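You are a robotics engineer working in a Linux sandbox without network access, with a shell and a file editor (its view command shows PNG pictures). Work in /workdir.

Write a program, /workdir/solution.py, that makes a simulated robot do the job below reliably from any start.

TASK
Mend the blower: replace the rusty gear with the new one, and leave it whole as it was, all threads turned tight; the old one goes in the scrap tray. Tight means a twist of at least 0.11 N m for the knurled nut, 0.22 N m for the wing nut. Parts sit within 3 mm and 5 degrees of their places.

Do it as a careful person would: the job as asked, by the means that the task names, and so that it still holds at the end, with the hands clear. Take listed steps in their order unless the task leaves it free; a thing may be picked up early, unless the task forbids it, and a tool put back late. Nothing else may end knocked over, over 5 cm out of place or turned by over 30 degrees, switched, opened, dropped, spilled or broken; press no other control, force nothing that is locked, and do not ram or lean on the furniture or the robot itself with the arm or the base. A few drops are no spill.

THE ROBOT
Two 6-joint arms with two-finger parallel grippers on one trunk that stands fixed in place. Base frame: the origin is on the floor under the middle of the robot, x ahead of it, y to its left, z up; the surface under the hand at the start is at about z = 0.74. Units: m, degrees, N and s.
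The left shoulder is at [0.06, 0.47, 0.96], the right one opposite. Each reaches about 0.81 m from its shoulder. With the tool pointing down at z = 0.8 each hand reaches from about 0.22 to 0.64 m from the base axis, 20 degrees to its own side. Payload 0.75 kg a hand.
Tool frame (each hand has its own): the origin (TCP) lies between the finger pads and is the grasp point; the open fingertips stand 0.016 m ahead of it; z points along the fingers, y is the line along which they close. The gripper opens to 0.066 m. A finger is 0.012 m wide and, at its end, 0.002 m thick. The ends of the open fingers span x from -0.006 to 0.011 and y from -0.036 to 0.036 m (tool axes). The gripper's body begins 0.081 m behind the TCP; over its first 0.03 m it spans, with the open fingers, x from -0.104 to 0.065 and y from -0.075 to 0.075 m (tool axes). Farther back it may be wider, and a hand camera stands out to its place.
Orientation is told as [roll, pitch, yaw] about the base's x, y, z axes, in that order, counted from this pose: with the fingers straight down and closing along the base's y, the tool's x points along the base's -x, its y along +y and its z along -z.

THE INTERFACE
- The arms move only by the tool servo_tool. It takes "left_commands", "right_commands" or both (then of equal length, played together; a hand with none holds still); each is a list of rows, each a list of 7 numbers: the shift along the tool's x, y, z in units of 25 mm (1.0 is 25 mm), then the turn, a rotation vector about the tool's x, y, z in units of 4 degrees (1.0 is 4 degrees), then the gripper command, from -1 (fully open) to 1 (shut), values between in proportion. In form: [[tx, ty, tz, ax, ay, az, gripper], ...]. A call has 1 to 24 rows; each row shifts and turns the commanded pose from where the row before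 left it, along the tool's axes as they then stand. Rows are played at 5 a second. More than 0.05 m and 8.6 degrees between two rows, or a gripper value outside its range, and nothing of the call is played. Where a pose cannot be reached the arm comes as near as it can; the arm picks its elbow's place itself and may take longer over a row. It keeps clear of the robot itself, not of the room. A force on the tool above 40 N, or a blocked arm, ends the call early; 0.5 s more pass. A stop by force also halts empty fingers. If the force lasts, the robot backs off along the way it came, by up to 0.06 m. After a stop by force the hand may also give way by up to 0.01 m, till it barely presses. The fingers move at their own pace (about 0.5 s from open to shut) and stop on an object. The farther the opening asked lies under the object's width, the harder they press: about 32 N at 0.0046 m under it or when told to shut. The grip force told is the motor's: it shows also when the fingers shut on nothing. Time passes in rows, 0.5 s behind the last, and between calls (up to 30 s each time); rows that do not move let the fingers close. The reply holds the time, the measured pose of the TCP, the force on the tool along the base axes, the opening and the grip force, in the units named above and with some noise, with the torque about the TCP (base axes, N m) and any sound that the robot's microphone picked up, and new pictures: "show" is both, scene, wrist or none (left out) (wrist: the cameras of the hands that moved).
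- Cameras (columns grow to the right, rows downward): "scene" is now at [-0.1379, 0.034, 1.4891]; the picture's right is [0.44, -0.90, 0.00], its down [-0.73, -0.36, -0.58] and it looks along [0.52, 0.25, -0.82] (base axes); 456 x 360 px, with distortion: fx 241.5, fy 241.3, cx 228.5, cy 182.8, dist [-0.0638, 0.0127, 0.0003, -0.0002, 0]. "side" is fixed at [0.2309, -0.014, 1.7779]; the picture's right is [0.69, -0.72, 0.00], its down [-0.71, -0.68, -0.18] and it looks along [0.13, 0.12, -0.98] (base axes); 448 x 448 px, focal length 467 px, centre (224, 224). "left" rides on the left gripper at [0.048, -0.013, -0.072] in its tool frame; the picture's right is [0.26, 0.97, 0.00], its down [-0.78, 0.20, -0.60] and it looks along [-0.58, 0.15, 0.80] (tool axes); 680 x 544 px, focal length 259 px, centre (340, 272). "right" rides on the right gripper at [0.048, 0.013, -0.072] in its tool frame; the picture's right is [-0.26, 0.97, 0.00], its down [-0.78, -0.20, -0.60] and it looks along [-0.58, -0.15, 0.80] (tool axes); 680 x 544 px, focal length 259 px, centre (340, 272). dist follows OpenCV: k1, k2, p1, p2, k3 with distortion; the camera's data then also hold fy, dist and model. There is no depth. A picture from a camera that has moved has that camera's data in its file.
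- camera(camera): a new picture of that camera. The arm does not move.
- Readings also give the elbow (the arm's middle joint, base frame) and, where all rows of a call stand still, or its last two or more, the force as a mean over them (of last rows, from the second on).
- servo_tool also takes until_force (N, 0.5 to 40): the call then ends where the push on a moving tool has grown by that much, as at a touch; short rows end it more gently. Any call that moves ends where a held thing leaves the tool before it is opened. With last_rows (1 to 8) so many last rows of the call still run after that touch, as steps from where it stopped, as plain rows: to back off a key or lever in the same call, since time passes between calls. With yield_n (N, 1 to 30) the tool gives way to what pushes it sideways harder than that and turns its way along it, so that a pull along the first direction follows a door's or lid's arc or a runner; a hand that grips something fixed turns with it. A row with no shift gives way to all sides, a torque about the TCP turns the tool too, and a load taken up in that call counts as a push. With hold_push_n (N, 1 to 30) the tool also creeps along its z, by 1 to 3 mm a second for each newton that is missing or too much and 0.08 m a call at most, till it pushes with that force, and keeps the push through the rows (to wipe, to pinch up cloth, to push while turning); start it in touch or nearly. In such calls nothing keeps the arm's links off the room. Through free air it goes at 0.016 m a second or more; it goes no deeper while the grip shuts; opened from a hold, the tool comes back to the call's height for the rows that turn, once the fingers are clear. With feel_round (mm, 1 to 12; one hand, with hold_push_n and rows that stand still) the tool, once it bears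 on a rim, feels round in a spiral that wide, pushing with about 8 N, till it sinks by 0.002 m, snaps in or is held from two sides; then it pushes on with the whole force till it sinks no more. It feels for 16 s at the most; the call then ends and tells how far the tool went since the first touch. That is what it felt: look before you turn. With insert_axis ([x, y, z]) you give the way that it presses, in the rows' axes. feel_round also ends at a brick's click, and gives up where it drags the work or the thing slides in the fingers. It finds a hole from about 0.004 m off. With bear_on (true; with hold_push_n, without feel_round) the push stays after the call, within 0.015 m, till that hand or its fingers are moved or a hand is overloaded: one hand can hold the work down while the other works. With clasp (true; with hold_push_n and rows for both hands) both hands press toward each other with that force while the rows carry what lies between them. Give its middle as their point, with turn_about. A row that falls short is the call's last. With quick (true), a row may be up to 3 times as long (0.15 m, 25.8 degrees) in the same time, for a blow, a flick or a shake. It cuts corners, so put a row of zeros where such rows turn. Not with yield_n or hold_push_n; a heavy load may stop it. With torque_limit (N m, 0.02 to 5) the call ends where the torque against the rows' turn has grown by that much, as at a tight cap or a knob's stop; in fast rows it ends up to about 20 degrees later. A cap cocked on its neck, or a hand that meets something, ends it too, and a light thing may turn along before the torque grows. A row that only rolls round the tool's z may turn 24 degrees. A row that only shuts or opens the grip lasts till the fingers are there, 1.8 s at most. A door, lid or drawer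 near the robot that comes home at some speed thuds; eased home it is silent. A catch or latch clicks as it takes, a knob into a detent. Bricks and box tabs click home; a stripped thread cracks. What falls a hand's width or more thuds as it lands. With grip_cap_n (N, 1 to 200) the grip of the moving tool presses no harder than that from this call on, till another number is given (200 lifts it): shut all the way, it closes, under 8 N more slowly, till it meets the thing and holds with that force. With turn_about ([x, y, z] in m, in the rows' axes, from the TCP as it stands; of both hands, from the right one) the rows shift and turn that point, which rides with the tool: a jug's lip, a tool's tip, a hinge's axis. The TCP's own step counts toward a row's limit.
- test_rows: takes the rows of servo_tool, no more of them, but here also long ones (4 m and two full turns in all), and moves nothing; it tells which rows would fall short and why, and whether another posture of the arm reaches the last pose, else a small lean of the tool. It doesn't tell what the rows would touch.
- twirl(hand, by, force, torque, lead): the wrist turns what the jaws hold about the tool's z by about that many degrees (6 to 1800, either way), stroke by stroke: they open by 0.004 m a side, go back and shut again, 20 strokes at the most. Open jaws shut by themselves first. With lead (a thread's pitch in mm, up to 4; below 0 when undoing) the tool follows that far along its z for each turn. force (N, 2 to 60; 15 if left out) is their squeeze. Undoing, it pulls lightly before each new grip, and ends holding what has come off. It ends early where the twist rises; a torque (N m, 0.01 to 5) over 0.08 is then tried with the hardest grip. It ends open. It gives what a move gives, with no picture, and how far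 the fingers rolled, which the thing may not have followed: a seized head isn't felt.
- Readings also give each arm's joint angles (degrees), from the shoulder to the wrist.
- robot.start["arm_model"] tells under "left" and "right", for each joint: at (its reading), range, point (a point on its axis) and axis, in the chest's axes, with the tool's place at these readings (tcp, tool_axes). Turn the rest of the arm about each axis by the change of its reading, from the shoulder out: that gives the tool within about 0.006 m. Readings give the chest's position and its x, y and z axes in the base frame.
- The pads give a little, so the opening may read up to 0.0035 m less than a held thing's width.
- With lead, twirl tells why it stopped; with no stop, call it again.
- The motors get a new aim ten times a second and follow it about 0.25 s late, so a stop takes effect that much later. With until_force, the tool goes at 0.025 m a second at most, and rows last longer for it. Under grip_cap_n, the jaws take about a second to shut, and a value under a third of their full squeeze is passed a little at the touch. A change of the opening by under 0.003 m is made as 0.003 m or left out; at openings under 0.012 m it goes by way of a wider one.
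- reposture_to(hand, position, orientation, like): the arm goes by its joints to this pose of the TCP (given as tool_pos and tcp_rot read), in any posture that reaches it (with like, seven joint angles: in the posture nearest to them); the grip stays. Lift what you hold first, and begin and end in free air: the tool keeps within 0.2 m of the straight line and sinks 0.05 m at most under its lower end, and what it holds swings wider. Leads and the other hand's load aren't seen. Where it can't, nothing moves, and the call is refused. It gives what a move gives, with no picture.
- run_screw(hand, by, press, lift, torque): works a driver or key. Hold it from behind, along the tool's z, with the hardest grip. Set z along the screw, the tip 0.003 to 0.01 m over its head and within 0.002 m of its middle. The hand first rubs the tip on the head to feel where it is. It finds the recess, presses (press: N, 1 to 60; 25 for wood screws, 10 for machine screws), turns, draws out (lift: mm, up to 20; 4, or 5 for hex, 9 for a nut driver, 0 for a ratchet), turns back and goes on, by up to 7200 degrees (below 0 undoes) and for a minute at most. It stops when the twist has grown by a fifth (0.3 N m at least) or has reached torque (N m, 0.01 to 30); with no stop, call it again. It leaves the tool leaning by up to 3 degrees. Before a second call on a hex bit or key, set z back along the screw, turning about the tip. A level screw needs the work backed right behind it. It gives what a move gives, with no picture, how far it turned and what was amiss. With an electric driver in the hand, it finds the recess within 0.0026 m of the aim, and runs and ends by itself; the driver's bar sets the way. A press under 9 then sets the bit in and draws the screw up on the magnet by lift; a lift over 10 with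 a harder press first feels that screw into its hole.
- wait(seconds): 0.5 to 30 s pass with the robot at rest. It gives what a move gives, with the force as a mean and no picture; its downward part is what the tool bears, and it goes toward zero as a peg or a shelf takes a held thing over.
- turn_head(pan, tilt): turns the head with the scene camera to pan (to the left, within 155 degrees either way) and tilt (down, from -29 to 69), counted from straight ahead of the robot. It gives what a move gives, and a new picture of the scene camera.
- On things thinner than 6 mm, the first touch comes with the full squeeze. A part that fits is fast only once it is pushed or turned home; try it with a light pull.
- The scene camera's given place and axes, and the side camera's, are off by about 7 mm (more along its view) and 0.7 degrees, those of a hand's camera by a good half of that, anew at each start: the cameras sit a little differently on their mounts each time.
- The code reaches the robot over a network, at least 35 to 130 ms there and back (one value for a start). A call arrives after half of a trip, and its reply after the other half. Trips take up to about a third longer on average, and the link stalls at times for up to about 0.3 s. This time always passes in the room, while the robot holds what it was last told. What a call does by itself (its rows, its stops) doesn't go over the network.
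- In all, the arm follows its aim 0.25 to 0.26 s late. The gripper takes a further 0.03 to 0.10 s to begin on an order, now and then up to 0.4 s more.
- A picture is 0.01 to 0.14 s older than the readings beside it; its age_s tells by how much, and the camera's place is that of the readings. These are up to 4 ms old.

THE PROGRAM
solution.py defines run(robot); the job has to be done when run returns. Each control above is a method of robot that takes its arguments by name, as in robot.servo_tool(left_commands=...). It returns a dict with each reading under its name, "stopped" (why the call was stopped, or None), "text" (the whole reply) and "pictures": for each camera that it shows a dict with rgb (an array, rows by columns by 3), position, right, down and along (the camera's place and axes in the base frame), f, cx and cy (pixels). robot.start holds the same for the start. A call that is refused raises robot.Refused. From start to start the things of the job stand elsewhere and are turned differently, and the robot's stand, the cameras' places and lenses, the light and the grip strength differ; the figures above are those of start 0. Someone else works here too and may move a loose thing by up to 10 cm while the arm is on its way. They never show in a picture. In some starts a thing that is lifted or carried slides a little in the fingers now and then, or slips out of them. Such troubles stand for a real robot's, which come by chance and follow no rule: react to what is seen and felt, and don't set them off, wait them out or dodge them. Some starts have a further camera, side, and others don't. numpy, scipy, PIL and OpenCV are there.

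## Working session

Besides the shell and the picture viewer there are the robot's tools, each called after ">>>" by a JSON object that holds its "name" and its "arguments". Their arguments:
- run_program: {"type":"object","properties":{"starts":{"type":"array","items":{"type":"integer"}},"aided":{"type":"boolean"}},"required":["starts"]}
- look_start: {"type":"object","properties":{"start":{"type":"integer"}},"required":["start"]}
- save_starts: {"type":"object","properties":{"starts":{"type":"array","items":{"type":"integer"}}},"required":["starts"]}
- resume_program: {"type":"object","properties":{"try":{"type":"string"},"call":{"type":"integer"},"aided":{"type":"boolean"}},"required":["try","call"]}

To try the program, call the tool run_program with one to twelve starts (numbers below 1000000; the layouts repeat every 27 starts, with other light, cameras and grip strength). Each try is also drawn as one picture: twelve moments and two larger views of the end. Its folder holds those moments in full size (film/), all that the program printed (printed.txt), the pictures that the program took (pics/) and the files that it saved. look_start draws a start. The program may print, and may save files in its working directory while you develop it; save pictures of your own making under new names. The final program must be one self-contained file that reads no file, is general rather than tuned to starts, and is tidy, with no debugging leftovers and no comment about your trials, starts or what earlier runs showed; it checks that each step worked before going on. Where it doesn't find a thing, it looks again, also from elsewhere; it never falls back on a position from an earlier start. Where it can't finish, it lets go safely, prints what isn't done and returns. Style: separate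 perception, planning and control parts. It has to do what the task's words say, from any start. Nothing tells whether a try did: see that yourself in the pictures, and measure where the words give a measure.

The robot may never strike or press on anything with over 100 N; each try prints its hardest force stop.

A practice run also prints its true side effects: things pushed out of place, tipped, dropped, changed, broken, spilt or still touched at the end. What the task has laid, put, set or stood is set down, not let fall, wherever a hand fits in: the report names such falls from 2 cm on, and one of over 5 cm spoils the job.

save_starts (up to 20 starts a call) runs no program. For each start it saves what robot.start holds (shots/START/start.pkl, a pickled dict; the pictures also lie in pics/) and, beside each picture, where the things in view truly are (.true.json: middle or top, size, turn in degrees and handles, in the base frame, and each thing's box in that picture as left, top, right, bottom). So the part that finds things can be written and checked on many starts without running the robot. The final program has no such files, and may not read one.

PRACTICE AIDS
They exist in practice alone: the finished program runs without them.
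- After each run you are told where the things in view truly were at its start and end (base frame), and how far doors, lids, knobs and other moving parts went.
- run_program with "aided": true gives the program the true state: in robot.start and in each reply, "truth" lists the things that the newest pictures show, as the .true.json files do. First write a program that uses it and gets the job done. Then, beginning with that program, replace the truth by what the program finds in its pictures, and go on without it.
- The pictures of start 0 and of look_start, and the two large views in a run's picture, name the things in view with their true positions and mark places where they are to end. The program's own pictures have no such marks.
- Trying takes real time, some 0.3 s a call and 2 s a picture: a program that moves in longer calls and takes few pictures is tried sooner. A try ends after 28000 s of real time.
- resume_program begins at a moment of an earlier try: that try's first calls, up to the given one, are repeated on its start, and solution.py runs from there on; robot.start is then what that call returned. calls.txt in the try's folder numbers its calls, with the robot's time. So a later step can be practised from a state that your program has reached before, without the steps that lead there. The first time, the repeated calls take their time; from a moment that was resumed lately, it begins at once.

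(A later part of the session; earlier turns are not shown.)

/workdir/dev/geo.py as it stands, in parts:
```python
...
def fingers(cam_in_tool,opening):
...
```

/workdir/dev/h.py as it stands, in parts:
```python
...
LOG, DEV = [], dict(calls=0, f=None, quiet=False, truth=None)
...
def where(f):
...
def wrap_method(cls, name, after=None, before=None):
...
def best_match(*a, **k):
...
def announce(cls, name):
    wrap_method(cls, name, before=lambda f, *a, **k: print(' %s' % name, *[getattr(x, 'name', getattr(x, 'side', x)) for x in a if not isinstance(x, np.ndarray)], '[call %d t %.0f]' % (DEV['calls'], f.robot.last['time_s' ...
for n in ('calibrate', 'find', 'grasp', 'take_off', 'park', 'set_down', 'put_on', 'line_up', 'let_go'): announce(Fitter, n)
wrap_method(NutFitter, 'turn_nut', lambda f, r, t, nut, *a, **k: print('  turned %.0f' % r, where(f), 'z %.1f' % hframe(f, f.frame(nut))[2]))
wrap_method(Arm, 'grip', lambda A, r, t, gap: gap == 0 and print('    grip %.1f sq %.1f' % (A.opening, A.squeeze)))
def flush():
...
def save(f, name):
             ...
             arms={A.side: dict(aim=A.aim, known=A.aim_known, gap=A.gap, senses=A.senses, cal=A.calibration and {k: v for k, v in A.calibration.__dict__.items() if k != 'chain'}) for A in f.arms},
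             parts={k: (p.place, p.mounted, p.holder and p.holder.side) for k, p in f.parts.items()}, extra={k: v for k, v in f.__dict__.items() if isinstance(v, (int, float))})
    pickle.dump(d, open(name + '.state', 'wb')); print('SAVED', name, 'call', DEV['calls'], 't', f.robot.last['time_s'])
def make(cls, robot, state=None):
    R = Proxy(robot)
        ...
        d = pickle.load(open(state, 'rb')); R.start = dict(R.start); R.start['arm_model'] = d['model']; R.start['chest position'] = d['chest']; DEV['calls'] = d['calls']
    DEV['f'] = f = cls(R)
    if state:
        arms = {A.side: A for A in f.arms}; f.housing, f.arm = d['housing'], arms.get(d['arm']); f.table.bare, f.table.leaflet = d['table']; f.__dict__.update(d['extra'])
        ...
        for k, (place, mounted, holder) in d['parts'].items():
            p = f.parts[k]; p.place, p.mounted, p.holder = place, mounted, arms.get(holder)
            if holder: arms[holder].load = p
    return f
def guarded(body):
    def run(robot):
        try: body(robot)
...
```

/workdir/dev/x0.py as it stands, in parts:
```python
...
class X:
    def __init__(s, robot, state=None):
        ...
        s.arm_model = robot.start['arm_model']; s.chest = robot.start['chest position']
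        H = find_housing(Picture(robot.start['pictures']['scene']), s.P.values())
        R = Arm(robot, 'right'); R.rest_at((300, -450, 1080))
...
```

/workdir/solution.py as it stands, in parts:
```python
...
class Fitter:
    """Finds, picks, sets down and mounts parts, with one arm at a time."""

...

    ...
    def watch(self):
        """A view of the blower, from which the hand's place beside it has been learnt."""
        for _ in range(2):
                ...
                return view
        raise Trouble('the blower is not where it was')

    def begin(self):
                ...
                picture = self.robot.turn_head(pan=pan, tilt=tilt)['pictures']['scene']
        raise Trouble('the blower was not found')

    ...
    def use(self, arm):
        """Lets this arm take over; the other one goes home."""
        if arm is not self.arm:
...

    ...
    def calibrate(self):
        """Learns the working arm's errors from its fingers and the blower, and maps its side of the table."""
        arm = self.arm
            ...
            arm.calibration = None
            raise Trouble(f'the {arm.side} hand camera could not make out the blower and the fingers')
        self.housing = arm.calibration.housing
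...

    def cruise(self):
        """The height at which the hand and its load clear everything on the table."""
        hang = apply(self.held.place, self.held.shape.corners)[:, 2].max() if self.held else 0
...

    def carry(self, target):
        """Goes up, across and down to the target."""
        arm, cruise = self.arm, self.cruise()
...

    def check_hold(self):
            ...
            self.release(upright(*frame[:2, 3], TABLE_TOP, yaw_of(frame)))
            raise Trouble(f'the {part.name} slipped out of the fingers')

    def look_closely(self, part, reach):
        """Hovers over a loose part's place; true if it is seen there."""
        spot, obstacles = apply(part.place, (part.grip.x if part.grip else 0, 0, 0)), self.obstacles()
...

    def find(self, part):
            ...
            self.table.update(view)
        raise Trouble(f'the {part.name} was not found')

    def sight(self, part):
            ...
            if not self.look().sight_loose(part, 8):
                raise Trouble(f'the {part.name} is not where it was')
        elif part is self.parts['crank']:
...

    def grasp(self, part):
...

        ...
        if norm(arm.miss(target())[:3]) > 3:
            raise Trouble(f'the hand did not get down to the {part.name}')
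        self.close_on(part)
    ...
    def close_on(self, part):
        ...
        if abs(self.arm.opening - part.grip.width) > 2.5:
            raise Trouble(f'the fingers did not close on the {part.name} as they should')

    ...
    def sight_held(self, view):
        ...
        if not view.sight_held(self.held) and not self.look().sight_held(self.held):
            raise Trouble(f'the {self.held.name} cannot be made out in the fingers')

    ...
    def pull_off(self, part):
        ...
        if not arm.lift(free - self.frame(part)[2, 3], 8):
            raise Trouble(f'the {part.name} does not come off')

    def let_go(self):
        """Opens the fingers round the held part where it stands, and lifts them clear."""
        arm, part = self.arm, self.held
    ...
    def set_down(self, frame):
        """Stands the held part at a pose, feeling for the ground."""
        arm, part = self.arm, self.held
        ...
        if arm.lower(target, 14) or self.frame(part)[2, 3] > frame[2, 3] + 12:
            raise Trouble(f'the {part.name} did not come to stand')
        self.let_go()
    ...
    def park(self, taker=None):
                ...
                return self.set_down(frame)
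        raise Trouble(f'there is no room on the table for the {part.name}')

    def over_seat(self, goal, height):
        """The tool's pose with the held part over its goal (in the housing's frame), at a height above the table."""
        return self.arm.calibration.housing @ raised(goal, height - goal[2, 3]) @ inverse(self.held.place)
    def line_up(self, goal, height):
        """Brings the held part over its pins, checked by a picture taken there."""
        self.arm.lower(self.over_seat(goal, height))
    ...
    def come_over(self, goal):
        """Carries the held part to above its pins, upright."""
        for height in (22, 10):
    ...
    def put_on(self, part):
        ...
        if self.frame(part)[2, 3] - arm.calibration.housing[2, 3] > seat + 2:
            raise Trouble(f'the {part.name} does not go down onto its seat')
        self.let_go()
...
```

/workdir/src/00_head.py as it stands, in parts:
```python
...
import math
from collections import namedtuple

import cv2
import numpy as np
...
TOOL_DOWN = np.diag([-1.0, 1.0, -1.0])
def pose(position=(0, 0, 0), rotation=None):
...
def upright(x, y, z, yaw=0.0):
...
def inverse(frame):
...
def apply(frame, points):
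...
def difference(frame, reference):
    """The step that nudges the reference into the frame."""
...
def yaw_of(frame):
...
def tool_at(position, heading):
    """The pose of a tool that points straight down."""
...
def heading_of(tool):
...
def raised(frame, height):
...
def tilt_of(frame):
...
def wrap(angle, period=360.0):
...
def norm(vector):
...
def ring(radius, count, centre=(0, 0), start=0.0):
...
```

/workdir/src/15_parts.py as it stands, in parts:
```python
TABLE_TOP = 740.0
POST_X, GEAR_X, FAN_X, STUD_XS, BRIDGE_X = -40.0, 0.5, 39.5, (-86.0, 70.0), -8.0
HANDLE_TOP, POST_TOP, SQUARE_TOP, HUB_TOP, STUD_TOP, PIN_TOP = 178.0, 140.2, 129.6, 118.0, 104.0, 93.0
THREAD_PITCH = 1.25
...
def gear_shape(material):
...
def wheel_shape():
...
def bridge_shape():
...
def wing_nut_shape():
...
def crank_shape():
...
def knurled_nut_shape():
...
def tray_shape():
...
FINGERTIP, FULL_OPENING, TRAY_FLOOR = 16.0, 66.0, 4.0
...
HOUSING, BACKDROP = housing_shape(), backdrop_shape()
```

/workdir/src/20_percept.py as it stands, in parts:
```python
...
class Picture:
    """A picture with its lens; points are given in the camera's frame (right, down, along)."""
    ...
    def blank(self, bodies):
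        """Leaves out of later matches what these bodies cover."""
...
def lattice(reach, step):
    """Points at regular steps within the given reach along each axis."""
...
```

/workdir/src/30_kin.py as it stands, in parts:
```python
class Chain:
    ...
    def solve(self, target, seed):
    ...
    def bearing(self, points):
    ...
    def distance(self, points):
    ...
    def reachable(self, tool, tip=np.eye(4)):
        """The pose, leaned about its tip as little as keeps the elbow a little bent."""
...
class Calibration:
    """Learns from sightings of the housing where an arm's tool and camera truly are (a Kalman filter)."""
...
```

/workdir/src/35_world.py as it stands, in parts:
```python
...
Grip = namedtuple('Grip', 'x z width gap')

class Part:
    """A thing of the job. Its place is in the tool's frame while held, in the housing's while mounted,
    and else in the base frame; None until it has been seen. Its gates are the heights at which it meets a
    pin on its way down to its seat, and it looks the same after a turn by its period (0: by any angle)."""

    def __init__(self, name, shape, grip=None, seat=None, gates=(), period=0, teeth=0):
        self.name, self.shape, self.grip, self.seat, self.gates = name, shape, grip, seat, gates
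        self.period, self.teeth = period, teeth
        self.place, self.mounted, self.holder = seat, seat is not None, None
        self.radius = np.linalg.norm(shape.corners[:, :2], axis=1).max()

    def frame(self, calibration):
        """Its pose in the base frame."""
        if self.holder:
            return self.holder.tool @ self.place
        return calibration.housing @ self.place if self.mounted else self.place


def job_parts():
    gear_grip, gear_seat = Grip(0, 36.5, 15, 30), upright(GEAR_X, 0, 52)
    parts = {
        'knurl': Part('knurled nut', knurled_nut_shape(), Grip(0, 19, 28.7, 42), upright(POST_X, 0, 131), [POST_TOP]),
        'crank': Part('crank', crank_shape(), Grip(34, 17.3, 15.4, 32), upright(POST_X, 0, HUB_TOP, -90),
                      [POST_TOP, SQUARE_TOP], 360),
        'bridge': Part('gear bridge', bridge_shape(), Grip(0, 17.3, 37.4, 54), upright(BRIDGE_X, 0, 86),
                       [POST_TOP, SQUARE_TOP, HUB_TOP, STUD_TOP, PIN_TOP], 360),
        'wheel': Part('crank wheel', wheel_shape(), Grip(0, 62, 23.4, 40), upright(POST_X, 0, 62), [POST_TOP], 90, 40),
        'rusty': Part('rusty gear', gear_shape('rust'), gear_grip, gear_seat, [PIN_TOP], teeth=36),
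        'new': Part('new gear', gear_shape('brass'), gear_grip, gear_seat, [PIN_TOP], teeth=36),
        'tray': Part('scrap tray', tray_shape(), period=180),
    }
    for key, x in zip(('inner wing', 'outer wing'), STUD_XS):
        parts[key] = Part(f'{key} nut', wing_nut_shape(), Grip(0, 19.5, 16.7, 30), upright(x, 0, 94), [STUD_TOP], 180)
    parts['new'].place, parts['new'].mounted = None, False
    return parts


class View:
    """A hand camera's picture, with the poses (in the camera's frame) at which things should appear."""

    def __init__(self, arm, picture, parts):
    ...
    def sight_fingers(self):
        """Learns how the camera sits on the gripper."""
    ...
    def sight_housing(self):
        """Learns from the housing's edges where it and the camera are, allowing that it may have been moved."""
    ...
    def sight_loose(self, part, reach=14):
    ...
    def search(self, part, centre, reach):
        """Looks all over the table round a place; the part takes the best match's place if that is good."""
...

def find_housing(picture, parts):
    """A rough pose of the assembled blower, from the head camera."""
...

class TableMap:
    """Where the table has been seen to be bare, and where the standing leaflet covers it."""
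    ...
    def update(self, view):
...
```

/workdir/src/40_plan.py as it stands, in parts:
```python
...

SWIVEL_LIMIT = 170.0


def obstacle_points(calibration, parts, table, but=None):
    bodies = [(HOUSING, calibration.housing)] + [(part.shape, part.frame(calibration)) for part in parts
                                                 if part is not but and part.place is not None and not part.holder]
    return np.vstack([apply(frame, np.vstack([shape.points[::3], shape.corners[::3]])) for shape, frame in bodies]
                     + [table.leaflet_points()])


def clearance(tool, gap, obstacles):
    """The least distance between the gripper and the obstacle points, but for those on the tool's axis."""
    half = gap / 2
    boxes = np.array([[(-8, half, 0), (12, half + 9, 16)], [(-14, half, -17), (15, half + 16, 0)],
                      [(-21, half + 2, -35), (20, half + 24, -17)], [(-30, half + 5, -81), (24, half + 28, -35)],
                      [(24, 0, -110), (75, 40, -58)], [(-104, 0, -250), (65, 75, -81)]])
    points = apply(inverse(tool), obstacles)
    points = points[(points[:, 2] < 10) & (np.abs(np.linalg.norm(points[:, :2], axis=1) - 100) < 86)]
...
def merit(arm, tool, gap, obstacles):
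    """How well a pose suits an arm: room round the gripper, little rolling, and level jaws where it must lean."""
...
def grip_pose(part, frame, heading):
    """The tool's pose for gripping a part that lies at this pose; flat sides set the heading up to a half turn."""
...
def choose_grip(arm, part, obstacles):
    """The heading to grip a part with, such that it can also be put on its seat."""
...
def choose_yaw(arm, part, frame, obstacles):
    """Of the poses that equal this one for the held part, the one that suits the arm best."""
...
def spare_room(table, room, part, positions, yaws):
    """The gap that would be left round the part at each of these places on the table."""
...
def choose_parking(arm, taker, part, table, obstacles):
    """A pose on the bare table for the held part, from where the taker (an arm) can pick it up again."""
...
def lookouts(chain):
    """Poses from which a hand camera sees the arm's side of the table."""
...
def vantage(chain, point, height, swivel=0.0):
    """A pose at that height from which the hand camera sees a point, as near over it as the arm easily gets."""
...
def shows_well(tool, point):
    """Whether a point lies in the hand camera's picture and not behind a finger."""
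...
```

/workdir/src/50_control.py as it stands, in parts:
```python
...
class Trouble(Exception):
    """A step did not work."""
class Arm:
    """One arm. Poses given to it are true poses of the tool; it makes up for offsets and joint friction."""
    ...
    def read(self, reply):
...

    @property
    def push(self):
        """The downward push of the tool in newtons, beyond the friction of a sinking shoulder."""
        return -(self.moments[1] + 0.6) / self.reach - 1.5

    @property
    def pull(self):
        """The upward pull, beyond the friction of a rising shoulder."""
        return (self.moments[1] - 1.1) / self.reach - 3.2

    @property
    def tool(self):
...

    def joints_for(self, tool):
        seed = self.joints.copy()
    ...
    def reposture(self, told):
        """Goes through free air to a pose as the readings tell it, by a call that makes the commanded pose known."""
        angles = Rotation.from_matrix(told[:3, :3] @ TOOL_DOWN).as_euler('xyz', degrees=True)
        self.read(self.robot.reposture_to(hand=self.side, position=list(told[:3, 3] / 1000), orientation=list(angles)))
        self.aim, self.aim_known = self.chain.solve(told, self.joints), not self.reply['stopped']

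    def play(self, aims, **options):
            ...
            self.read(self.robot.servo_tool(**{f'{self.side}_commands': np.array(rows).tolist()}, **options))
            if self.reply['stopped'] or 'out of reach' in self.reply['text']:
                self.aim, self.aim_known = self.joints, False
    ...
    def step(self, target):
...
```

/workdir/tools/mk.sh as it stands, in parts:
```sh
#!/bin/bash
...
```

```bash
cd /workdir; python - <<'E'
p='src/35_world.py'; s=open(p).read()
old=s[s.index("def find_housing"):s.index("class TableMap")]
new='''def spot(picture, bodies, period, step, known=()):
    """A rough pose on the table of these bodies, from the head camera, apart from known ones; None if not seen."""
    camera = inverse(picture.told)
    picture.blank([(shape, camera @ frame) for shape, frame in known])
    frames = [camera @ upright(420, 0, TABLE_TOP, yaw) for yaw in range(0, period or 1, 12)]
    score, frame = best_match(picture, bodies, [], frames, lattice((250, 650, 0), step) @ camera[:3, :3].T)
    return picture.told @ frame if score > 0.3 else None


'''
s=s.replace(old,new)
old=s[s.index("class Part:"):s.index("class View:")]
new='''class Part:
    """A thing of the job. Its place is in the tool's frame while held, in the housing's while mounted,
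    and else in the base frame; None until it has been seen. Its gates are the heights at which it meets a
    pin on its way down to its seat, and it looks the same after a turn by its period (0: by any angle).
    A nut has the twist (N m) that counts as tight, and the angle by which it has been unwound."""

    def __init__(self, name, shape, grip=None, seat=None, gates=(), period=0, teeth=0, tight=0.0):
        self.name, self.shape, self.grip, self.seat, self.gates = name, shape, grip, seat, gates
        self.period, self.teeth, self.tight, self.unwound = period, teeth, tight, 0.0
        self.place, self.mounted, self.holder = seat, seat is not None, None
        self.radius = np.linalg.norm(shape.corners[:, :2], axis=1).max()

    def frame(self, calibration):
        """Its pose in the base frame."""
        if self.holder:
            return self.holder.tool @ self.place
        return calibration.housing @ self.place if self.mounted else self.place


def job_parts():
    gear_grip, gear_seat = Grip(0, 36.5, 15, 30), upright(GEAR_X, 0, 52)
    parts = {
        'knurl': Part('knurled nut', knurled_nut_shape(), Grip(0, 19, 28.7, 42), upright(POST_X, 0, 131), [POST_TOP],
                      tight=0.11),
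        'crank': Part('crank', crank_shape(), Grip(34, 17.3, 15.4, 32), upright(POST_X, 0, HUB_TOP, -90),
                      [POST_TOP, SQUARE_TOP], 360),
        'bridge': Part('gear bridge', bridge_shape(), Grip(0, 17.3, 37.4, 54), upright(BRIDGE_X, 0, 86),
                       [POST_TOP, SQUARE_TOP, HUB_TOP, STUD_TOP, PIN_TOP], 360),
        'wheel': Part('crank wheel', wheel_shape(), Grip(0, 62, 23.4, 40), upright(POST_X, 0, 62), [POST_TOP], 90, 40),
        'rusty': Part('rusty gear', gear_shape('rust'), gear_grip, gear_seat, [PIN_TOP], teeth=36),
        'new': Part('new gear', gear_shape('brass'), gear_grip, gear_seat, [PIN_TOP], teeth=36),
        'tray': Part('scrap tray', tray_shape(), period=180),
    }
    for key, x in zip(('inner', 'outer'), STUD_XS):
        parts[key] = Part(f'{key} wing nut', wing_nut_shape(), Grip(0, 19.5, 16.7, 30), upright(x, 0, 94), [STUD_TOP], 180,
                          tight=0.22)
    parts['new'].place, parts['new'].mounted = None, False
    return parts


'''
s=s.replace(old,new)
open(p,'w').write(s)

p='src/50_control.py'; s=open(p).read()
s=s.replace('''        self.read(self.robot.reposture_to(hand=self.side, position=list(told[:3, 3] / 1000), orientation=list(angles)))
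''','''        like = np.insert(self.chain.solve(told, self.joints * (1, 1, 1, 1, 1, told is not self.home)), 2, 0)
        self.read(self.robot.reposture_to(hand=self.side, position=(told[:3, 3] / 1000).tolist(),
                                          orientation=angles.tolist(), like=like.tolist()))
''')
s=s.replace('''    def joints_for(self, tool):''','''    @property
    def stop(self):
        """Why the last call was stopped; empty if it was not."""
        return self.reply['stopped'] or ''

    def heading_for(self, point, swivel):
        """The heading of the tool over a point at which the wrist is rolled so far."""
        heading = self.chain.bearing(point)
        return heading + swivel + self.chain.roll_sign * self.joints_for(tool_at(point, heading))[5]

    def joints_for(self, tool):''')
s=s.replace("not self.reply['stopped']","not self.stop").replace("if self.reply['stopped'] or 'out","if self.stop or 'out")
open(p,'w').write(s)
E
cat > src/55_skills.py <<'E'


class Fitter:
    """Finds, picks, sets down and mounts parts, with one arm at a time."""

    def __init__(self, robot):
        self.robot, self.parts, self.table = robot, job_parts(), TableMap()
        self.arms = [Arm(robot, side) for side in ('left', 'right')]
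        self.arm, self.housing, self.fallen = None, None, None

    @property
    def held(self):
        return self.arm.load

    def frame(self, part):
        return part.frame(self.arm.calibration)

    def obstacles(self, but=None):
        return obstacle_points(self.arm.calibration, self.parts.values(), self.table, but)

    def look(self):
        picture = Picture(self.robot.camera(camera=self.arm.side)['pictures'][self.arm.side])
        return View(self.arm, picture, list(self.parts.values()))

    def watch(self):
        """A view of the blower, from which the hand's place beside it has been learnt."""
        for _ in range(2):
            if (view := self.look()).sight_housing():
                self.housing = self.arm.calibration.housing
                return view
        raise Trouble('the blower is not where it was')

    def survey(self):
        """Clears the head camera's view and looks with it for the blower, the new gear and the tray."""
        for arm in self.arms:
            arm.reposture(arm.home)
        blower = [(HOUSING, np.eye(4))] + [(part.shape, part.place) for part in self.parts.values() if part.mounted]
        for pan, tilt in ((5, 55), (35, 55), (-30, 55), (5, 40)):
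            picture = Picture(self.robot.turn_head(pan=pan, tilt=tilt)['pictures']['scene'])
            if self.housing is None:
                self.housing = spot(picture, blower, 360, 8)
            missing = [part for part in self.parts.values() if part.place is None]
            for part in missing if self.housing is not None else []:
                part.place = spot(picture, [(part.shape, np.eye(4))], part.period, 6,
                                  [(shape, self.housing @ place) for shape, place in blower])
            if self.housing is not None and all(part.place is not None for part in missing):
                break
        if self.housing is None:
            raise Trouble('the blower was not found')

    def use(self, arm):
        """Lets this arm take over; the other one goes home."""
        if arm is not self.arm:
            if self.arm:
                self.go_home()
            self.arm = arm
        if arm.calibration is None:
            self.calibrate()

    def go_home(self):
        if self.arm.calibration:
            self.carry(self.arm.home)
        self.arm.reposture(self.arm.home)

    def calibrate(self):
        """Learns the working arm's errors from its fingers and the blower, and maps its side of the table."""
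        arm = self.arm
        arm.grip(FULL_OPENING)
        picture = Picture(self.robot.camera(camera=arm.side)['pictures'][arm.side])
        arm.calibration = Calibration(arm.chain, inverse(arm.told) @ picture.told, self.housing)
        views = [View(arm, picture, list(self.parts.values()))]
        fingers_seen, sightings = views[0].sight_fingers(), 0
        for height, swivel in ((300, 0), (250, 55), (230, -45), (215, 10), (280, -80), (260, 90), (240, -15)):
            arm.travel(vantage(arm.chain, arm.calibration.housing[:3, 3], height if sightings else 300, swivel))
            views.append(self.look())
            fingers_seen = fingers_seen or views[-1].sight_fingers()
            sightings += views[-1].sight_housing()
            if sightings == 4:
                break
        if sightings < 3 or not fingers_seen:
            arm.calibration = None
            raise Trouble(f'the {arm.side} hand camera could not make out the blower and the fingers')
        self.housing = arm.calibration.housing
        for view in views:
            self.table.update(view)

    def cruise(self):
        """The height at which the hand and its load clear everything on the table."""
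        hang = apply(self.held.place, self.held.shape.corners)[:, 2].max() if self.held else 0
        return TABLE_TOP + (HANDLE_TOP if self.parts['crank'].mounted else POST_TOP) + 25 + max(hang, FINGERTIP)

    def go_up(self):
        """Rises into free air."""
        arm = self.arm
        if arm.tool[2, 3] < self.cruise() - 8:
            arm.rise(self.cruise() - arm.tool[2, 3], 20)
        if not arm.aim_known:
            arm.reposture(arm.told)

    def carry(self, target):
        """Goes up, across and down to the target."""
        arm, cruise = self.arm, self.cruise()
        if norm(arm.miss(target)[:2]) > 30 or abs(arm.miss(target)[5]) > 20:
            self.go_up()
            if target[2, 3] < cruise - 4:
                arm.travel(raised(target, cruise - target[2, 3]))
        arm.travel(target, 20)
        self.check_hold()

    def check_hold(self):
        part = self.held
        if part and self.arm.opening < part.grip.width - 5:
            frame, self.fallen = self.frame(part), part
            self.release(upright(*frame[:2, 3], TABLE_TOP, yaw_of(frame)))
            raise Trouble(f'the {part.name} slipped out of the fingers')

    def look_closely(self, part, reach):
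        """Hovers over a loose part's place; true if it is seen there."""
        point, obstacles = apply(part.place, (part.grip.x if part.grip else 0, 0, 0)), self.obstacles()
        height = 130 if part.grip else 190
        self.carry(max((vantage(self.arm.chain, point, height, swivel) for swivel in range(-150, 151, 30)),
                       key=lambda tool: merit(self.arm, tool, FULL_OPENING, obstacles) + 30 * shows_well(tool, point)))
        return self.look().sight_loose(part, reach)

    def find(self, part):
        """Looks for a loose part where it was last seen, from higher up, and then all over this arm's side."""
        chain, last = self.arm.chain, part.place
        self.arm.grip(0 if self.held else FULL_OPENING)
        if last is not None and self.look_closely(part, 24):
            return True
        near = [vantage(chain, last[:3, 3], 240, swivel) for swivel in (-70, 70)] if last is not None else []
        for index, tool in enumerate(near + lookouts(chain)):
            self.carry(tool)
            view = self.look()
            centre, reach = (last[:3, 3], 130) if index < len(near) else (apply(tool, (-40, 0, 0)), 280)
            if view.search(part, centre, reach) and self.look_closely(part, 30):
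                return True
            part.place = last
            self.table.update(view)
        return False

    def locate(self, part, arm):
        """Finds a loose part, and ends with an arm that reaches it: the given one, if that does."""
        def order():
            point = (self.housing if part.place is None else part.place)[:3, 3]
            return sorted(self.arms, key=lambda other: max(other.chain.distance(point), FAR_REACH) - (other is arm))

        for seeker in order():
            self.use(seeker)
            if self.find(part):
                break
        else:
            raise Trouble(f'the {part.name} was not found')
        if order()[0] is not self.arm:
            self.use(order()[0])
            if not self.find(part):
                raise Trouble(f'the {part.name} was not found again')

    def sight(self, part):
        """Looks at a part that is about to be gripped, or has just been let go."""
        if not part.mounted:
            found = self.look().sight_loose(part, 8)
        elif part is self.parts['crank']:
            turns = [(0, tilt, yaw) for tilt in (0, 3, 6) for yaw in range(-12, 13, 3)]
            part.place = upright(*part.place[:3, 3], yaw_of(part.place))
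            found = self.watch().sight(part, (0.8, 0.8, 1.5), 3, turns=turns)
        else:
            found = self.watch().sight(part, (0.5, 0.5, 2), 2) or part is self.parts['rusty']
        if not found:
            raise Trouble(f'the {part.name} is not where it was')

    def grasp(self, part):
        arm = self.arm
        heading = choose_grip(arm, part, self.obstacles(part))

        def target():
            return arm.chain.reachable(grip_pose(part, self.frame(part), heading))

        arm.grip(part.grip.gap)
        self.carry(raised(target(), 35))
        self.sight(part)
        arm.lower(raised(target(), 4))
        self.sight(part)
        arm.lower(target())
        arm.settle(target(), 0.8, 1.3)
        if norm(arm.miss(target())[:3]) > 3:
            raise Trouble(f'the hand did not get down to the {part.name}')
        self.close_on(part)
        self.take(part)

    def close_on(self, part):
        self.arm.grip(0)
        if abs(self.arm.opening - part.grip.width) > 2.5:
            raise Trouble(f'the fingers did not close on the {part.name} as they should')

    def take(self, part):
        place = inverse(self.arm.tool) @ self.frame(part)
        place[1, 3] -= apply(place, (part.grip.x, 0, part.grip.z - 12))[1]
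        part.place, part.holder, part.mounted, self.arm.load = place, self.arm, False, part

    def release(self, place, mounted=False):
        self.held.place, self.held.mounted, self.held.holder, self.arm.load = place, mounted, None, None

    def release_on_pins(self):
        """Notes that the held part stays on its pins, at the height and turn that it has now."""
        place = inverse(self.arm.calibration.housing) @ self.frame(self.held)
        self.release(upright(*self.held.seat[:2, 3], place[2, 3], yaw_of(place)), True)

    def sight_held(self, view):
        self.check_hold()
        if not view.sight_held(self.held) and not self.look().sight_held(self.held):
            raise Trouble(f'the {self.held.name} cannot be made out in the fingers')

    def fetch(self, part, arm):
        """Gets a loose part straight into this arm's fingers, if need be by setting it down nearer first."""
        for _ in range(3):
            self.locate(part, arm)
            self.grasp(part)
            self.arm.rise(15, 5)
            self.sight_held(self.look())
            if self.arm is arm and tilt_of(TOOL_DOWN @ part.place[:3, :3]) < 4:
                return
            self.park(arm)
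        raise Trouble(f'the {part.name} does not sit straight in the fingers')

    def pull_off(self):
        """Lifts the held part off its pins. False if it sticks."""
        arm, part = self.arm, self.held
        free = TABLE_TOP + part.gates[0] + 6
        if not arm.lift(5, 8):
            return False
        arm.rise(max(free + 10 - self.frame(part)[2, 3], 0), 5)
        self.check_hold()
        return arm.lift(free - self.frame(part)[2, 3], 8)

    def take_off(self, part):
        self.grasp(part)
        if not self.pull_off():
            raise Trouble(f'the {part.name} does not come off')

    def let_go(self, on_pins=False):
        """Opens the fingers round the held part where it stands, and lifts them clear."""
        arm, part = self.arm, self.held
        arm.ease()
        if on_pins:
            self.release_on_pins()
        else:
            self.release(upright(*self.frame(part)[:3, 3], yaw_of(self.frame(part))))
        arm.grip(part.grip.gap)
        arm.rise(35)

    def set_down(self, frame):
        """Stands the held part at a pose, feeling for the ground."""
        arm, part = self.arm, self.held
        self.carry(raised(frame @ inverse(part.place), 20))
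        self.look().sight_held(part)
        self.check_hold()
        if arm.lower(frame @ inverse(part.place), 14) or self.frame(part)[2, 3] > frame[2, 3] + 12:
            raise Trouble(f'the {part.name} did not come to stand')
        self.let_go()
        self.look().sight_loose(part)

    def park(self, taker=None):
        """Puts the held part on a bare spot of the table, from where the taker (an arm) can pick it up."""
        arm, part = self.arm, self.held
        self.go_up()
        self.check_hold()
        self.look().sight_held(part)
        for _ in range(4):
            frame = choose_parking(arm, taker or arm, part, self.table, self.obstacles())
            if frame is None:
                break
            above = frame @ inverse(part.place)
            self.carry(raised(above, self.cruise() - above[2, 3]))
            self.table.update(self.look())
            room = self.table.room(self.obstacles())
            if spare_room(self.table, room, part, frame[None, :3, 3], np.array([yaw_of(frame)]))[0] > 5:
                return self.set_down(frame)
        raise Trouble(f'there is no room on the table for the {part.name}')

    def over_seat(self, goal, height):
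        """The tool's pose with the held part over its goal (in the housing's frame), at a height above the table."""
        return self.arm.calibration.housing @ raised(goal, height - goal[2, 3]) @ inverse(self.held.place)

    def line_up(self, goal, height):
        """Brings the held part over its pins, checked by a picture taken there."""
        self.arm.lower(self.over_seat(goal, height))
        for _ in range(3):
            self.sight_held(self.watch())
            miss = self.arm.miss(self.over_seat(goal, height))
            if norm(miss[:2]) < 0.5 and abs(miss[5]) * self.held.radius < 35:
                break
            self.arm.settle(self.over_seat(goal, height), 0.35, 3)

    def come_over(self, goal):
        """Carries the held part to above its pins, upright."""
        for height in (22, 10):
            self.carry(self.over_seat(goal, self.held.gates[0] + height))
            self.sight_held(self.watch())

    def pass_gate(self, goal, gate):
        """Lowers the held part past the top of a pin, trying a little to the sides where it bears on it."""
        for offset in SEARCH_OFFSETS:
            self.line_up(goal, gate + 3)
            if self.arm.lower(pose((*offset, 0)) @ self.over_seat(goal, gate - 4), 0, 4, 2):
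                return
            self.arm.rise(gate + 4 + TABLE_TOP - self.frame(self.held)[2, 3])
        raise Trouble(f'the {self.held.name} does not go onto its pins')

    def put_on(self, part, fitting_turn=0.0):
        """Lowers the held part over its pins onto its seat. It goes on turned by the fitting turn, and is turned back."""
        arm, housing, seat = self.arm, self.arm.calibration.housing, part.seat[2, 3]
        final = inverse(housing) @ choose_yaw(arm, part, housing @ part.seat, self.obstacles())
        goal = final @ upright(0, 0, 0, fitting_turn)
        self.come_over(goal)
        for gate in part.gates[len(part.gates) > 1:]:
            self.pass_gate(goal, gate)
        if part.gates[-1] - seat > 20:
            arm.travel(self.over_seat(goal, seat + 12), 5)
        arm.lower(self.over_seat(goal, seat), 5)
        if abs(fitting_turn) > 1:
            arm.travel(self.over_seat(final, seat + 1), 5)
        self.sight_held(self.watch())
        if self.frame(part)[2, 3] - arm.calibration.housing[2, 3] > seat + 2.5:
            raise Trouble(f'the {part.name} does not go down onto its seat')
        self.let_go(True)
        self.sight(part)

    def recover(self):
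        """Leaves the hand empty and in free air, and finds a part that has fallen."""
        arm = self.arm
        if arm is None or arm.calibration is None:
            return
        try:
            self.check_hold()
        except Trouble as trouble:
            print(f'Trouble: {trouble}.')
        if part := self.held:
            place = inverse(arm.calibration.housing) @ self.frame(part)
            on_pins = norm((place - part.seat)[:2, 3]) < 8 and place[2, 3] < part.gates[0] + 2
            if on_pins and not self.pull_off():
                self.let_go(True)
            else:
                self.park()
        arm.grip(max(arm.gap, arm.opening + 12 * (arm.gap == 0)))
        self.go_up()
        if self.fallen:
            self.find_fallen(self.fallen)
            self.fallen = None

    def find_fallen(self, part):
        """Looks for a part that has slipped out of the fingers, first on its pins."""
        last, seat = part.place, apply(self.arm.calibration.housing, part.seat[:3, 3])
        if norm(last[:2, 3] - seat[:2]) < 30:
            self.arm.grip(FULL_OPENING)
            self.carry(vantage(self.arm.chain, seat, self.cruise() - TABLE_TOP, np.clip(self.arm.swivel, -150, 150)))
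            view, yaw = self.watch(), yaw_of(last) - yaw_of(self.arm.calibration.housing)
            part.place, part.mounted = upright(*part.seat[:2, 3], part.seat[2, 3] + 7 * bool(part.tight), yaw), True
            turns = [(0, 0, angle) for angle in range(-45, 46, 5)] if part.period else [(0, 0, 0)]
            if view.sight(part, (0.5, 0.5, 2), 3, (0, 0, 6), turns):
                return
            part.place, part.mounted = last, False
        self.locate(part, self.arm)
E
cat > src/57_nuts.py <<'E'


class NutFitter(Fitter):
    """Also runs nuts off and on. A wing nut is turned by its ears, and pinched only where it is nearly loose."""

    EAR_SLACK = {1: 36.0, -1: 50.0}

    def sight_nut(self, nut):
        """Learns how far up its stud a nut is, and where its ears stand."""
        view, expected = self.watch(), nut.place
        turns = [(0, 0, angle) for angle in range(-90, 90, 6)] if nut.period else [(0, 0, 0)]
        if not view.sight(nut, (0.5, 0.5, 1.0), (0.5, 0.5, 5), turns=turns):
            raise Trouble(f'the {nut.name} is not on its thread')
        seen = nut.place
        nut.place = upright(*nut.seat[:2, 3], (expected[2, 3] + seen[2, 3]) / 2, yaw_of(seen))
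        nut.unwound += wrap(yaw_of(seen) - yaw_of(expected), 180) if nut.period else 0.0

    def come_to_nut(self, nut):
        self.arm.grip(nut.grip.gap)
        point = apply(self.frame(nut), (0, 0, 50))
        if norm((self.arm.tool[:3, 3] - point)[:2]) > 5:
            self.carry(tool_at(point, self.arm.chain.bearing(point)))
            self.sight_nut(nut)

    def approach_nut(self, nut, sense, pinch):
        """Brings the open fingers round a nut, with the wrist rolled back for a stroke in this sense."""
        arm, start = self.arm, -sense * SWIVEL_LIMIT

        def target(height):
            return arm.chain.reachable(tool_at(apply(self.frame(nut), (0, 0, height)), heading_of(arm.tool)))

        def astride():
            return start + sense * (sense * (arm.swivel + yaw_of(self.frame(nut)) - heading_of(arm.tool) - start) % 180)

        arm.grip(nut.grip.gap if pinch else 26)
        if nut.period:
            arm.travel(target(48), 12)
            for _ in range(3):
                arm.spin(astride())
                self.sight_nut(nut)
                if abs(wrap(astride() - arm.swivel, 180)) < (6 if pinch else 15):
                    break
        else:
            arm.spin(start)
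            self.sight_nut(nut)
        if pinch:
            arm.lower(target(nut.grip.z))
            arm.settle(target(nut.grip.z), 0.8, 1.3)
        else:
            arm.travel(target(28), 8)
            arm.settle(target(26), 1.5, 3)
        if norm(arm.miss(target(nut.grip.z if pinch else 26))[:3]) > (3 if pinch else 5):
            raise Trouble(f'the hand did not get down to the {nut.name}')

    def turn_nut(self, nut, swivel, slack=0.0, **options):
        """Rolls the wrist to this swivel; the nut follows after the slack. False if the wrist was stopped."""
        before = self.arm.swivel
        done = self.arm.spin(swivel, **options)
        angle = math.copysign(max(abs(self.arm.swivel - before) - slack, 0), swivel - before)
        nut.place, nut.unwound = nut.place @ upright(0, 0, angle / 360 * THREAD_PITCH, angle), nut.unwound + angle
        return done

    def stroke(self, nut, sense, pinch, **options):
        """Turns a nut as far as the wrist rolls, counter-clockwise for sense 1. False if the wrist was stopped."""
        self.approach_nut(nut, sense, pinch)
        if pinch:
            self.close_on(nut)
        self.arm.ease()
        ahead = sense * wrap(yaw_of(self.frame(nut)) - heading_of(self.arm.tool), 180)
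        return self.turn_nut(nut, sense * SWIVEL_LIMIT, 0 if pinch else self.EAR_SLACK[sense] + ahead, **options)

    def leave_ears(self, sense):
        self.arm.spin(self.arm.swivel - 20 * sense)

    def unscrew(self, nut):
        """Ends with the nut in the fingers."""
        arm = self.arm
        self.come_to_nut(nut)
        for _ in range(24):
            pinch = not nut.period or nut.unwound > 4.6 * 360
            self.stroke(nut, 1, pinch)
            if not pinch:
                self.leave_ears(1)
            elif nut.unwound > 5.8 * 360:
                place = nut.place
                self.take(nut)
                if arm.lift(10, 4, 1.5) and self.look().sight_held(nut):
                    return
                arm.ease()
                self.release(place, True)
        raise Trouble(f'the {nut.name} does not come off')

    def start_nut(self, nut):
        """Sets the held nut on its stud and turns it until a light pull shows that the thread has caught."""
        arm, housing = self.arm, self.arm.calibration.housing
        heading = arm.heading_for(apply(housing @ nut.seat, (0, 0, 30)), SWIVEL_LIMIT - 2)
        goal = nut.seat @ upright(0, 0, 0, heading - heading_of(arm.tool) + yaw_of(self.frame(nut)) - yaw_of(housing))
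        for offset in SEARCH_OFFSETS[:5]:
            self.come_over(goal)
            self.line_up(goal, nut.gates[0] + 3)
            arm.lower(pose((*offset, 0)) @ self.over_seat(goal, nut.seat[2, 3] + 7), 4, 4, 1.5)
            arm.ease(4)
            turned = arm.spin(-SWIVEL_LIMIT, torque_limit=nut.tight)
            caught = not arm.lift(6, 4, 1.5)
            self.check_hold()
            if caught:
                arm.ease()
            if caught and turned:
                return self.release_on_pins()
            arm.spin(SWIVEL_LIMIT - 2)
        raise Trouble(f'the {nut.name} does not catch its thread')

    def tighten(self, nut):
        """Turns on in small steps until the wrist bears twice the twist that counts as tight, beyond its friction."""
        arm = self.arm
        while arm.swivel > -SWIVEL_LIMIT:
            self.turn_nut(nut, -arm.chain.roll_sign * arm.aim[5] - 2)
            if arm.torque[2] > 2 * nut.tight + 0.08:
                return True
            if arm.stop:
                break
        return False

    def screw_down(self, nut):
        """Runs a started nut down its thread and tightens it."""
        arm, pinch = self.arm, not nut.period
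        self.come_to_nut(nut)
        for _ in range(24):
            near = nut.place[2, 3] - nut.seat[2, 3] < 2.2
            tight = not self.stroke(nut, -1, pinch, rate=8 if near else 24, torque_limit=nut.tight) and self.tighten(nut)
            if not pinch:
                self.leave_ears(-1)
            if tight:
                arm.grip(nut.grip.gap)
                arm.rise(30)
                self.sight_nut(nut)
                if nut.place[2, 3] - nut.seat[2, 3] > 2:
                    raise Trouble(f'the {nut.name} has seized above its seat')
                return
        raise Trouble(f'the {nut.name} does not get tight')
E
cat > src/60_job.py <<'E'


# ======================================================================================
# The job
# ======================================================================================

class Job:
    """The steps in their order. Each one starts from whatever state an earlier attempt has left."""

    ATTEMPTS = 5

    def __init__(self, robot):
        self.robot, self.fitter = robot, NutFitter(robot)
        self.parts = parts = self.fitter.parts
        stack = [parts[key] for key in ('knurl', 'crank', 'inner', 'outer', 'bridge', 'wheel')]
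        self.steps = [('find the blower', self.fitter.survey)]
        self.steps += [(f'take off the {part.name}', partial(self.strip, part)) for part in stack + [parts['rusty']]]
        self.steps += [(f'put on the {part.name}', partial(self.build, part)) for part in [parts['new']] + stack[::-1]]
        self.steps += [('put the rusty gear in the scrap tray', self.scrap), ('clear the hands', self.fitter.go_home)]

    def arm_for(self, part):
        return choose_arm(self.fitter.arms, self.fitter.housing, part)

    def strip(self, part):
        fitter, tray = self.fitter, self.parts['tray']
        if not part.mounted:
            return
        fitter.use(self.arm_for(part))
        if part.tight:
            fitter.unscrew(part)
        else:
            fitter.take_off(part)
        fitter.park(self.arm_for(tray) if part is self.parts['rusty'] else None)

    def seated(self, part):
        """Whether a part was last seen well within the distance and the angle allowed from its seat."""
        miss = difference(part.place, part.seat)
        return part.mounted and norm(miss[:3]) < 2.6 and (part.period < 360 or abs(miss[5]) < 3)

    def build(self, part):
        fitter = self.fitter
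        if part.mounted:
            fitter.use(self.arm_for(part))
        else:
            fitter.fetch(part, self.arm_for(part))
        if part.tight:
            if part.holder:
                fitter.start_nut(part)
            return fitter.screw_down(part)
        if part.mounted and not self.seated(part):
            fitter.take_off(part)
        if part.holder:
            fitter.put_on(part, wrap(yaw_of(self.parts['wheel'].place), 90) if part is self.parts['crank'] else 0.0)
        if not self.seated(part):
            raise Trouble(f'the {part.name} is not on its seat')

    def scrap(self):
        fitter, gear, tray = self.fitter, self.parts['rusty'], self.parts['tray']
        fitter.locate(tray, self.arm_for(tray))
        if not lies_in_tray(gear, tray):
            fitter.fetch(gear, fitter.arm)
            if not fitter.find(tray):
                raise Trouble('the scrap tray is gone')
            fitter.set_down(choose_yaw(fitter.arm, gear, raised(tray.place, TRAY_FLOOR), fitter.obstacles()))
        if not (fitter.look_closely(tray, 14) and lies_in_tray(gear, tray) and fitter.look().sight_loose(gear)):
            raise Trouble('the rusty gear is not in the scrap tray')

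    def attempt(self, step):
        """Tries a step until it works. False if it does not."""
        for attempt in range(self.ATTEMPTS):
            try:
                if attempt:
                    self.fitter.recover()
                step()
                return True
            except (Trouble, self.robot.Refused) as trouble:
                print(f'Trouble: {trouble}.')
        return False

    def give_up(self):
        """Sets down what the hand holds and withdraws it."""
        self.fitter.fallen = None
        if self.fitter.arm:
            self.attempt(self.fitter.recover)
            self.attempt(self.fitter.go_home)

    def run(self):
        while self.steps and self.attempt(self.steps[0][1]):
            print(f'Done: {self.steps.pop(0)[0]}.')
        if self.steps:
            self.give_up()
            print('Not done: ' + '; '.join(name for name, _ in self.steps) + '.')


def run(robot):
    Job(robot).run()
E
python - <<'E'
p='/workdir/src/40_plan.py'; s=open(p).read()
s=s.replace("SWIVEL_LIMIT = 170.0\n",'''SWIVEL_LIMIT = 170.0
UPRIGHT_REACH, FAR_REACH = 595.0, 650.0
SEARCH_OFFSETS = np.vstack([(0, 0), ring(0.7, 4), ring(1.2, 6, start=30)])


def choose_arm(arms, housing, part):
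    """The arm that does a part: the one nearest to the blower, unless the part's seat is too far for it."""
    main = min(arms, key=lambda arm: arm.chain.distance(housing[:3, 3]))
    if part.seat is None and part.place is None:
        return main
    point = part.place[:3, 3] if part.seat is None else apply(housing, part.seat[:3, 3])
    return min(arms, key=lambda arm: max(arm.chain.distance(point), UPRIGHT_REACH) - 10 * (arm is main))


def lies_in_tray(part, tray):
    return bool((np.abs(apply(inverse(tray.place), part.place[:3, 3])[:2]) < (45, 25)).all())
''')
open(p,'w').write(s)
p='/workdir/src/00_head.py'; s=open(p).read()
s=s.replace("from collections import namedtuple\n","from collections import namedtuple\nfrom functools import partial\n")
open(p,'w').write(s)
p='/workdir/dev/h.py'; s=open(p).read()
s=s.replace("for n in ('calibrate', 'find', 'grasp', 'take_off', 'park', 'set_down', 'put_on', 'line_up', 'let_go'): announce(Fitter, n)","for n in ('calibrate', 'find', 'grasp', 'park', 'put_on', 'pass_gate', 'recover', 'find_fallen'): announce(Fitter, n)\nfor n in ('start_nut', 'screw_down', 'unscrew', 'tighten'): announce(NutFitter, n)")
s=s.replace("""print('  turned %.0f' % r, where(f),""","""print('  unwound %.0f' % nut.unwound, where(f),""")
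s=s.replace("parts={k: (p.place, p.mounted, p.holder and p.holder.side) for k, p in f.parts.items()},","parts={k: (p.place, p.mounted, p.holder and p.holder.side) for k, p in f.parts.items()}, unwound={k: p.unwound for k, p in f.parts.items()}, left=DEV.get('job') and len(DEV['job'].steps), fallen=[k for k, p in f.parts.items() if p is f.fallen],")
s=s.replace("""    DEV['f'] = f = cls(R)
""","""    job = DEV['job'] = Job(R); DEV['f'] = f = job.fitter
""").replace("def make(cls, robot, state=None):","def make(robot, state=None):")
s=s.replace("p = f.parts[k]; p.place","k = k.split()[0]; p = f.parts[k]; p.unwound = d.get('unwound', {}).get(k, 0); p.place")
s=s.replace("""            if holder: arms[holder].load = p
""","""            if holder: arms[holder].load = p
        if d.get('left'): job.steps = job.steps[-d['left']:]
        for k in d.get('fallen', []): f.fallen = f.parts[k]
""")
s+='''_attempt = Job.attempt
def attempt(job, step):
    if job.steps and step is job.steps[0][1]: save(job.fitter, 's%02d' % (17 - len(job.steps)))
    return _attempt(job, step)
Job.attempt = attempt
def b_recover(f): DEV['n'] = DEV.get('n', 0) + 1; save(f, 't%02d' % DEV['n']); flush()
wrap_method(Fitter, 'recover', before=b_recover)
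wrap_method(Fitter, 'survey', lambda f, r, t: print(' survey', f.housing[:2, 3], '%.0f' % yaw_of(f.housing), {k: p.place is not None and p.place[:2, 3] for k, p in f.parts.items() if not p.mounted}, 'cpu %.1f' % t))
'''
open(p,'w').write(s)
E
cat > dev/y2.py <<'E'
@guarded
def run(robot):
    f = make(robot, '/workdir/runs/041_start4/inner_near.state'); job = DEV['job']
    job.steps = [job.steps[-5], job.steps[-6]] + job.steps[-4:]
    job.run()
E
tools/mk.sh dev/h.py dev/y2.py
```

```text
2002 solution.py
```

>>> {"name": "resume_program", "arguments": {"try": "041_start4", "call": 1011, "aided": true}}

```text
start 4: the program ran to its end; ended at 2161 s after 481 calls; force stops 0; side effects: none; picture: runs/042_start4/film.png
truly, at the start (base frame, m): blower housing middle [0.404, 0.052, 0.81], turned -86.0 degrees; new gear middle [0.505, 0.27, 0.757], turned -135.0 degrees; crank wheel middle [0.399, 0.112, 0.836], turned -86.0 degrees; gear bridge middle [0.402, 0.08, 0.83], turned -86.0 degrees; crank middle [0.361, 0.11, 0.886], turned -176.0 degrees; knurled nut middle [0.399, 0.112, 0.879], turned -86.0 degrees; wing nut middle [0.396, 0.158, 0.846], turned -86.0 degrees; wing nut middle [0.407, 0.003, 0.846], turned -86.0 degrees; rusty gear middle [0.402, 0.072, 0.808], turned -86.0 degrees; tray top [0.409, -0.175, 0.744], turned -80.0 degrees; scrap tray middle [0.409, -0.175, 0.754], turned -80.0 degrees
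truly, at the end (base frame, m): blower housing middle [0.403, 0.054, 0.81], turned -85.0 degrees; new gear middle [0.401, 0.073, 0.808], turned 60.0 degrees; crank wheel middle [0.398, 0.114, 0.836], turned 96.0 degrees; gear bridge middle [0.401, 0.082, 0.83], turned -85.0 degrees; crank middle [0.386, 0.299, 0.769], turned -143.0 degrees; knurled nut middle [0.299, 0.226, 0.748], turned 65.0 degrees; wing nut middle [0.394, 0.16, 0.846], turned 98.0 degrees; wing nut middle [0.572, 0.385, 0.747], turned -97.0 degrees; rusty gear middle [0.277, -0.054, 0.757], turned -127.0 degrees; tray top [0.409, -0.175, 0.744], turned -80.0 degrees; scrap tray middle [0.409, -0.175, 0.754], turned -80.0 degrees
130.7 tilt 0.0
   #108 search outer wing nut True 0.55 [229.07 458.63] cpu 5.3
   #109 outer wing nut REJECTED sup 0.17 len 82 col 0.27 d [-35.2  23.2   4.1] [ -0.    0.  -12.6] at [-372.4 -165.1    3.5] yaw -178.6 tilt 0.0
   #110 search outer wing nut True 0.57 [666.4  332.01] cpu 5.2
   #111 outer wing nut REJECTED sup 0.03 len 12 col 0.22 d [ 0.1  0.9 -0.4] [-0.   0.   0.9] at [-252.1  284.7   -1. ] yaw 86.9 tilt 0.0
   #112 search outer wing nut True 0.58 [192.44 447.67] cpu 5.4
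   #113 outer wing nut REJECTED sup 0.15 len 54 col 0.31 d [ 3.2 14.   4. ] [  0.    0.  -11.6] at [-391.1 -191.5    3.5] yaw -129.6 tilt 0.0
   #114 search outer wing nut True 0.48 [235.06 474.29] cpu 5.4
   #115 outer wing nut REJECTED sup 0.16 len 64 col 0.32 d [-29.9  24.4   1.9] [ -0.   -0.  -11.9] at [-385.8 -144.4    1.3] yaw -153.9 tilt 0.0
 find outer wing nut [call 1445 t 2054]
   #116 outer wing nut REJECTED sup 0.00 len 0 col -1.00 d [0. 0. 0.] [0. 0. 0.] at [-214.3   88.9   -0.6] yaw 8.6 tilt 0.0
   #117 search outer wing nut False 0.10  cpu 1.1
   #118 search outer wing nut True 0.63 [615.1  405.15] cpu 0.8
   #119 outer wing nut REJECTED sup 0.00 len 0 col -1.00 d [0. 0. 0.] [0. 0. 0.] at [-318.   224.6   -0.6] yaw 134.3 tilt 0.0
   #120 search outer wing nut True 0.60 [ 409.46 -609.99] cpu 5.6
   #121 outer wing nut REJECTED sup 0.16 len 42 col 0.37 d [-19.5 -18.8  -1.8] [-0.  -0.  11.9] at [690.8 -21.2  -2.3] yaw -153.9 tilt 0.0
   #122 search outer wing nut True 0.55 [ 229.07 -334.02] cpu 5.4
   #123 outer wing nut REJECTED sup 0.16 len 53 col 0.52 d [-12.7   0.9  -0.1] [ 0.   0.  12.2] at [ 406.8 -211.7   -0.6] yaw 170.5 tilt 0.0
   #124 search outer wing nut True 0.49 [ 623.5 -607.8] cpu 6.2
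   #125 outer wing nut REJECTED sup 0.11 len 42 col 0.25 d [-28.4 -13.5  -3.8] [-0.  -0.  -9.1] at [717.  146.2  -4.3] yaw 113.2 tilt 0.0
   #126 search outer wing nut True 0.60 [ 223.08 -443.58] cpu 5.5
   #127 outer wing nut REJECTED sup 0.11 len 38 col 0.27 d [-0.2  0.1  0.1] [ 0.  -0.   0.1] at [ 503.4 -222.1   -0.4] yaw 110.4 tilt 0.0
   #128 search outer wing nut True 0.57 [ 351.51 -607.08] cpu 5.4
   #129 outer wing nut REJECTED sup 0.14 len 47 col 0.24 d [-26.6   0.3   0. ] [ 0. -0. -6.] at [ 681.2 -130.2   -0.5] yaw 104.3 tilt 0.0
Trouble: the outer wing nut was not found.
SAVED t05 call 1488 t 2154.3
 recover [call 1488 t 2154]
Not done: put on the outer wing nut; put on the crank; put on the knurled nut; put the rusty gear in the scrap tray; clear the hands.
```

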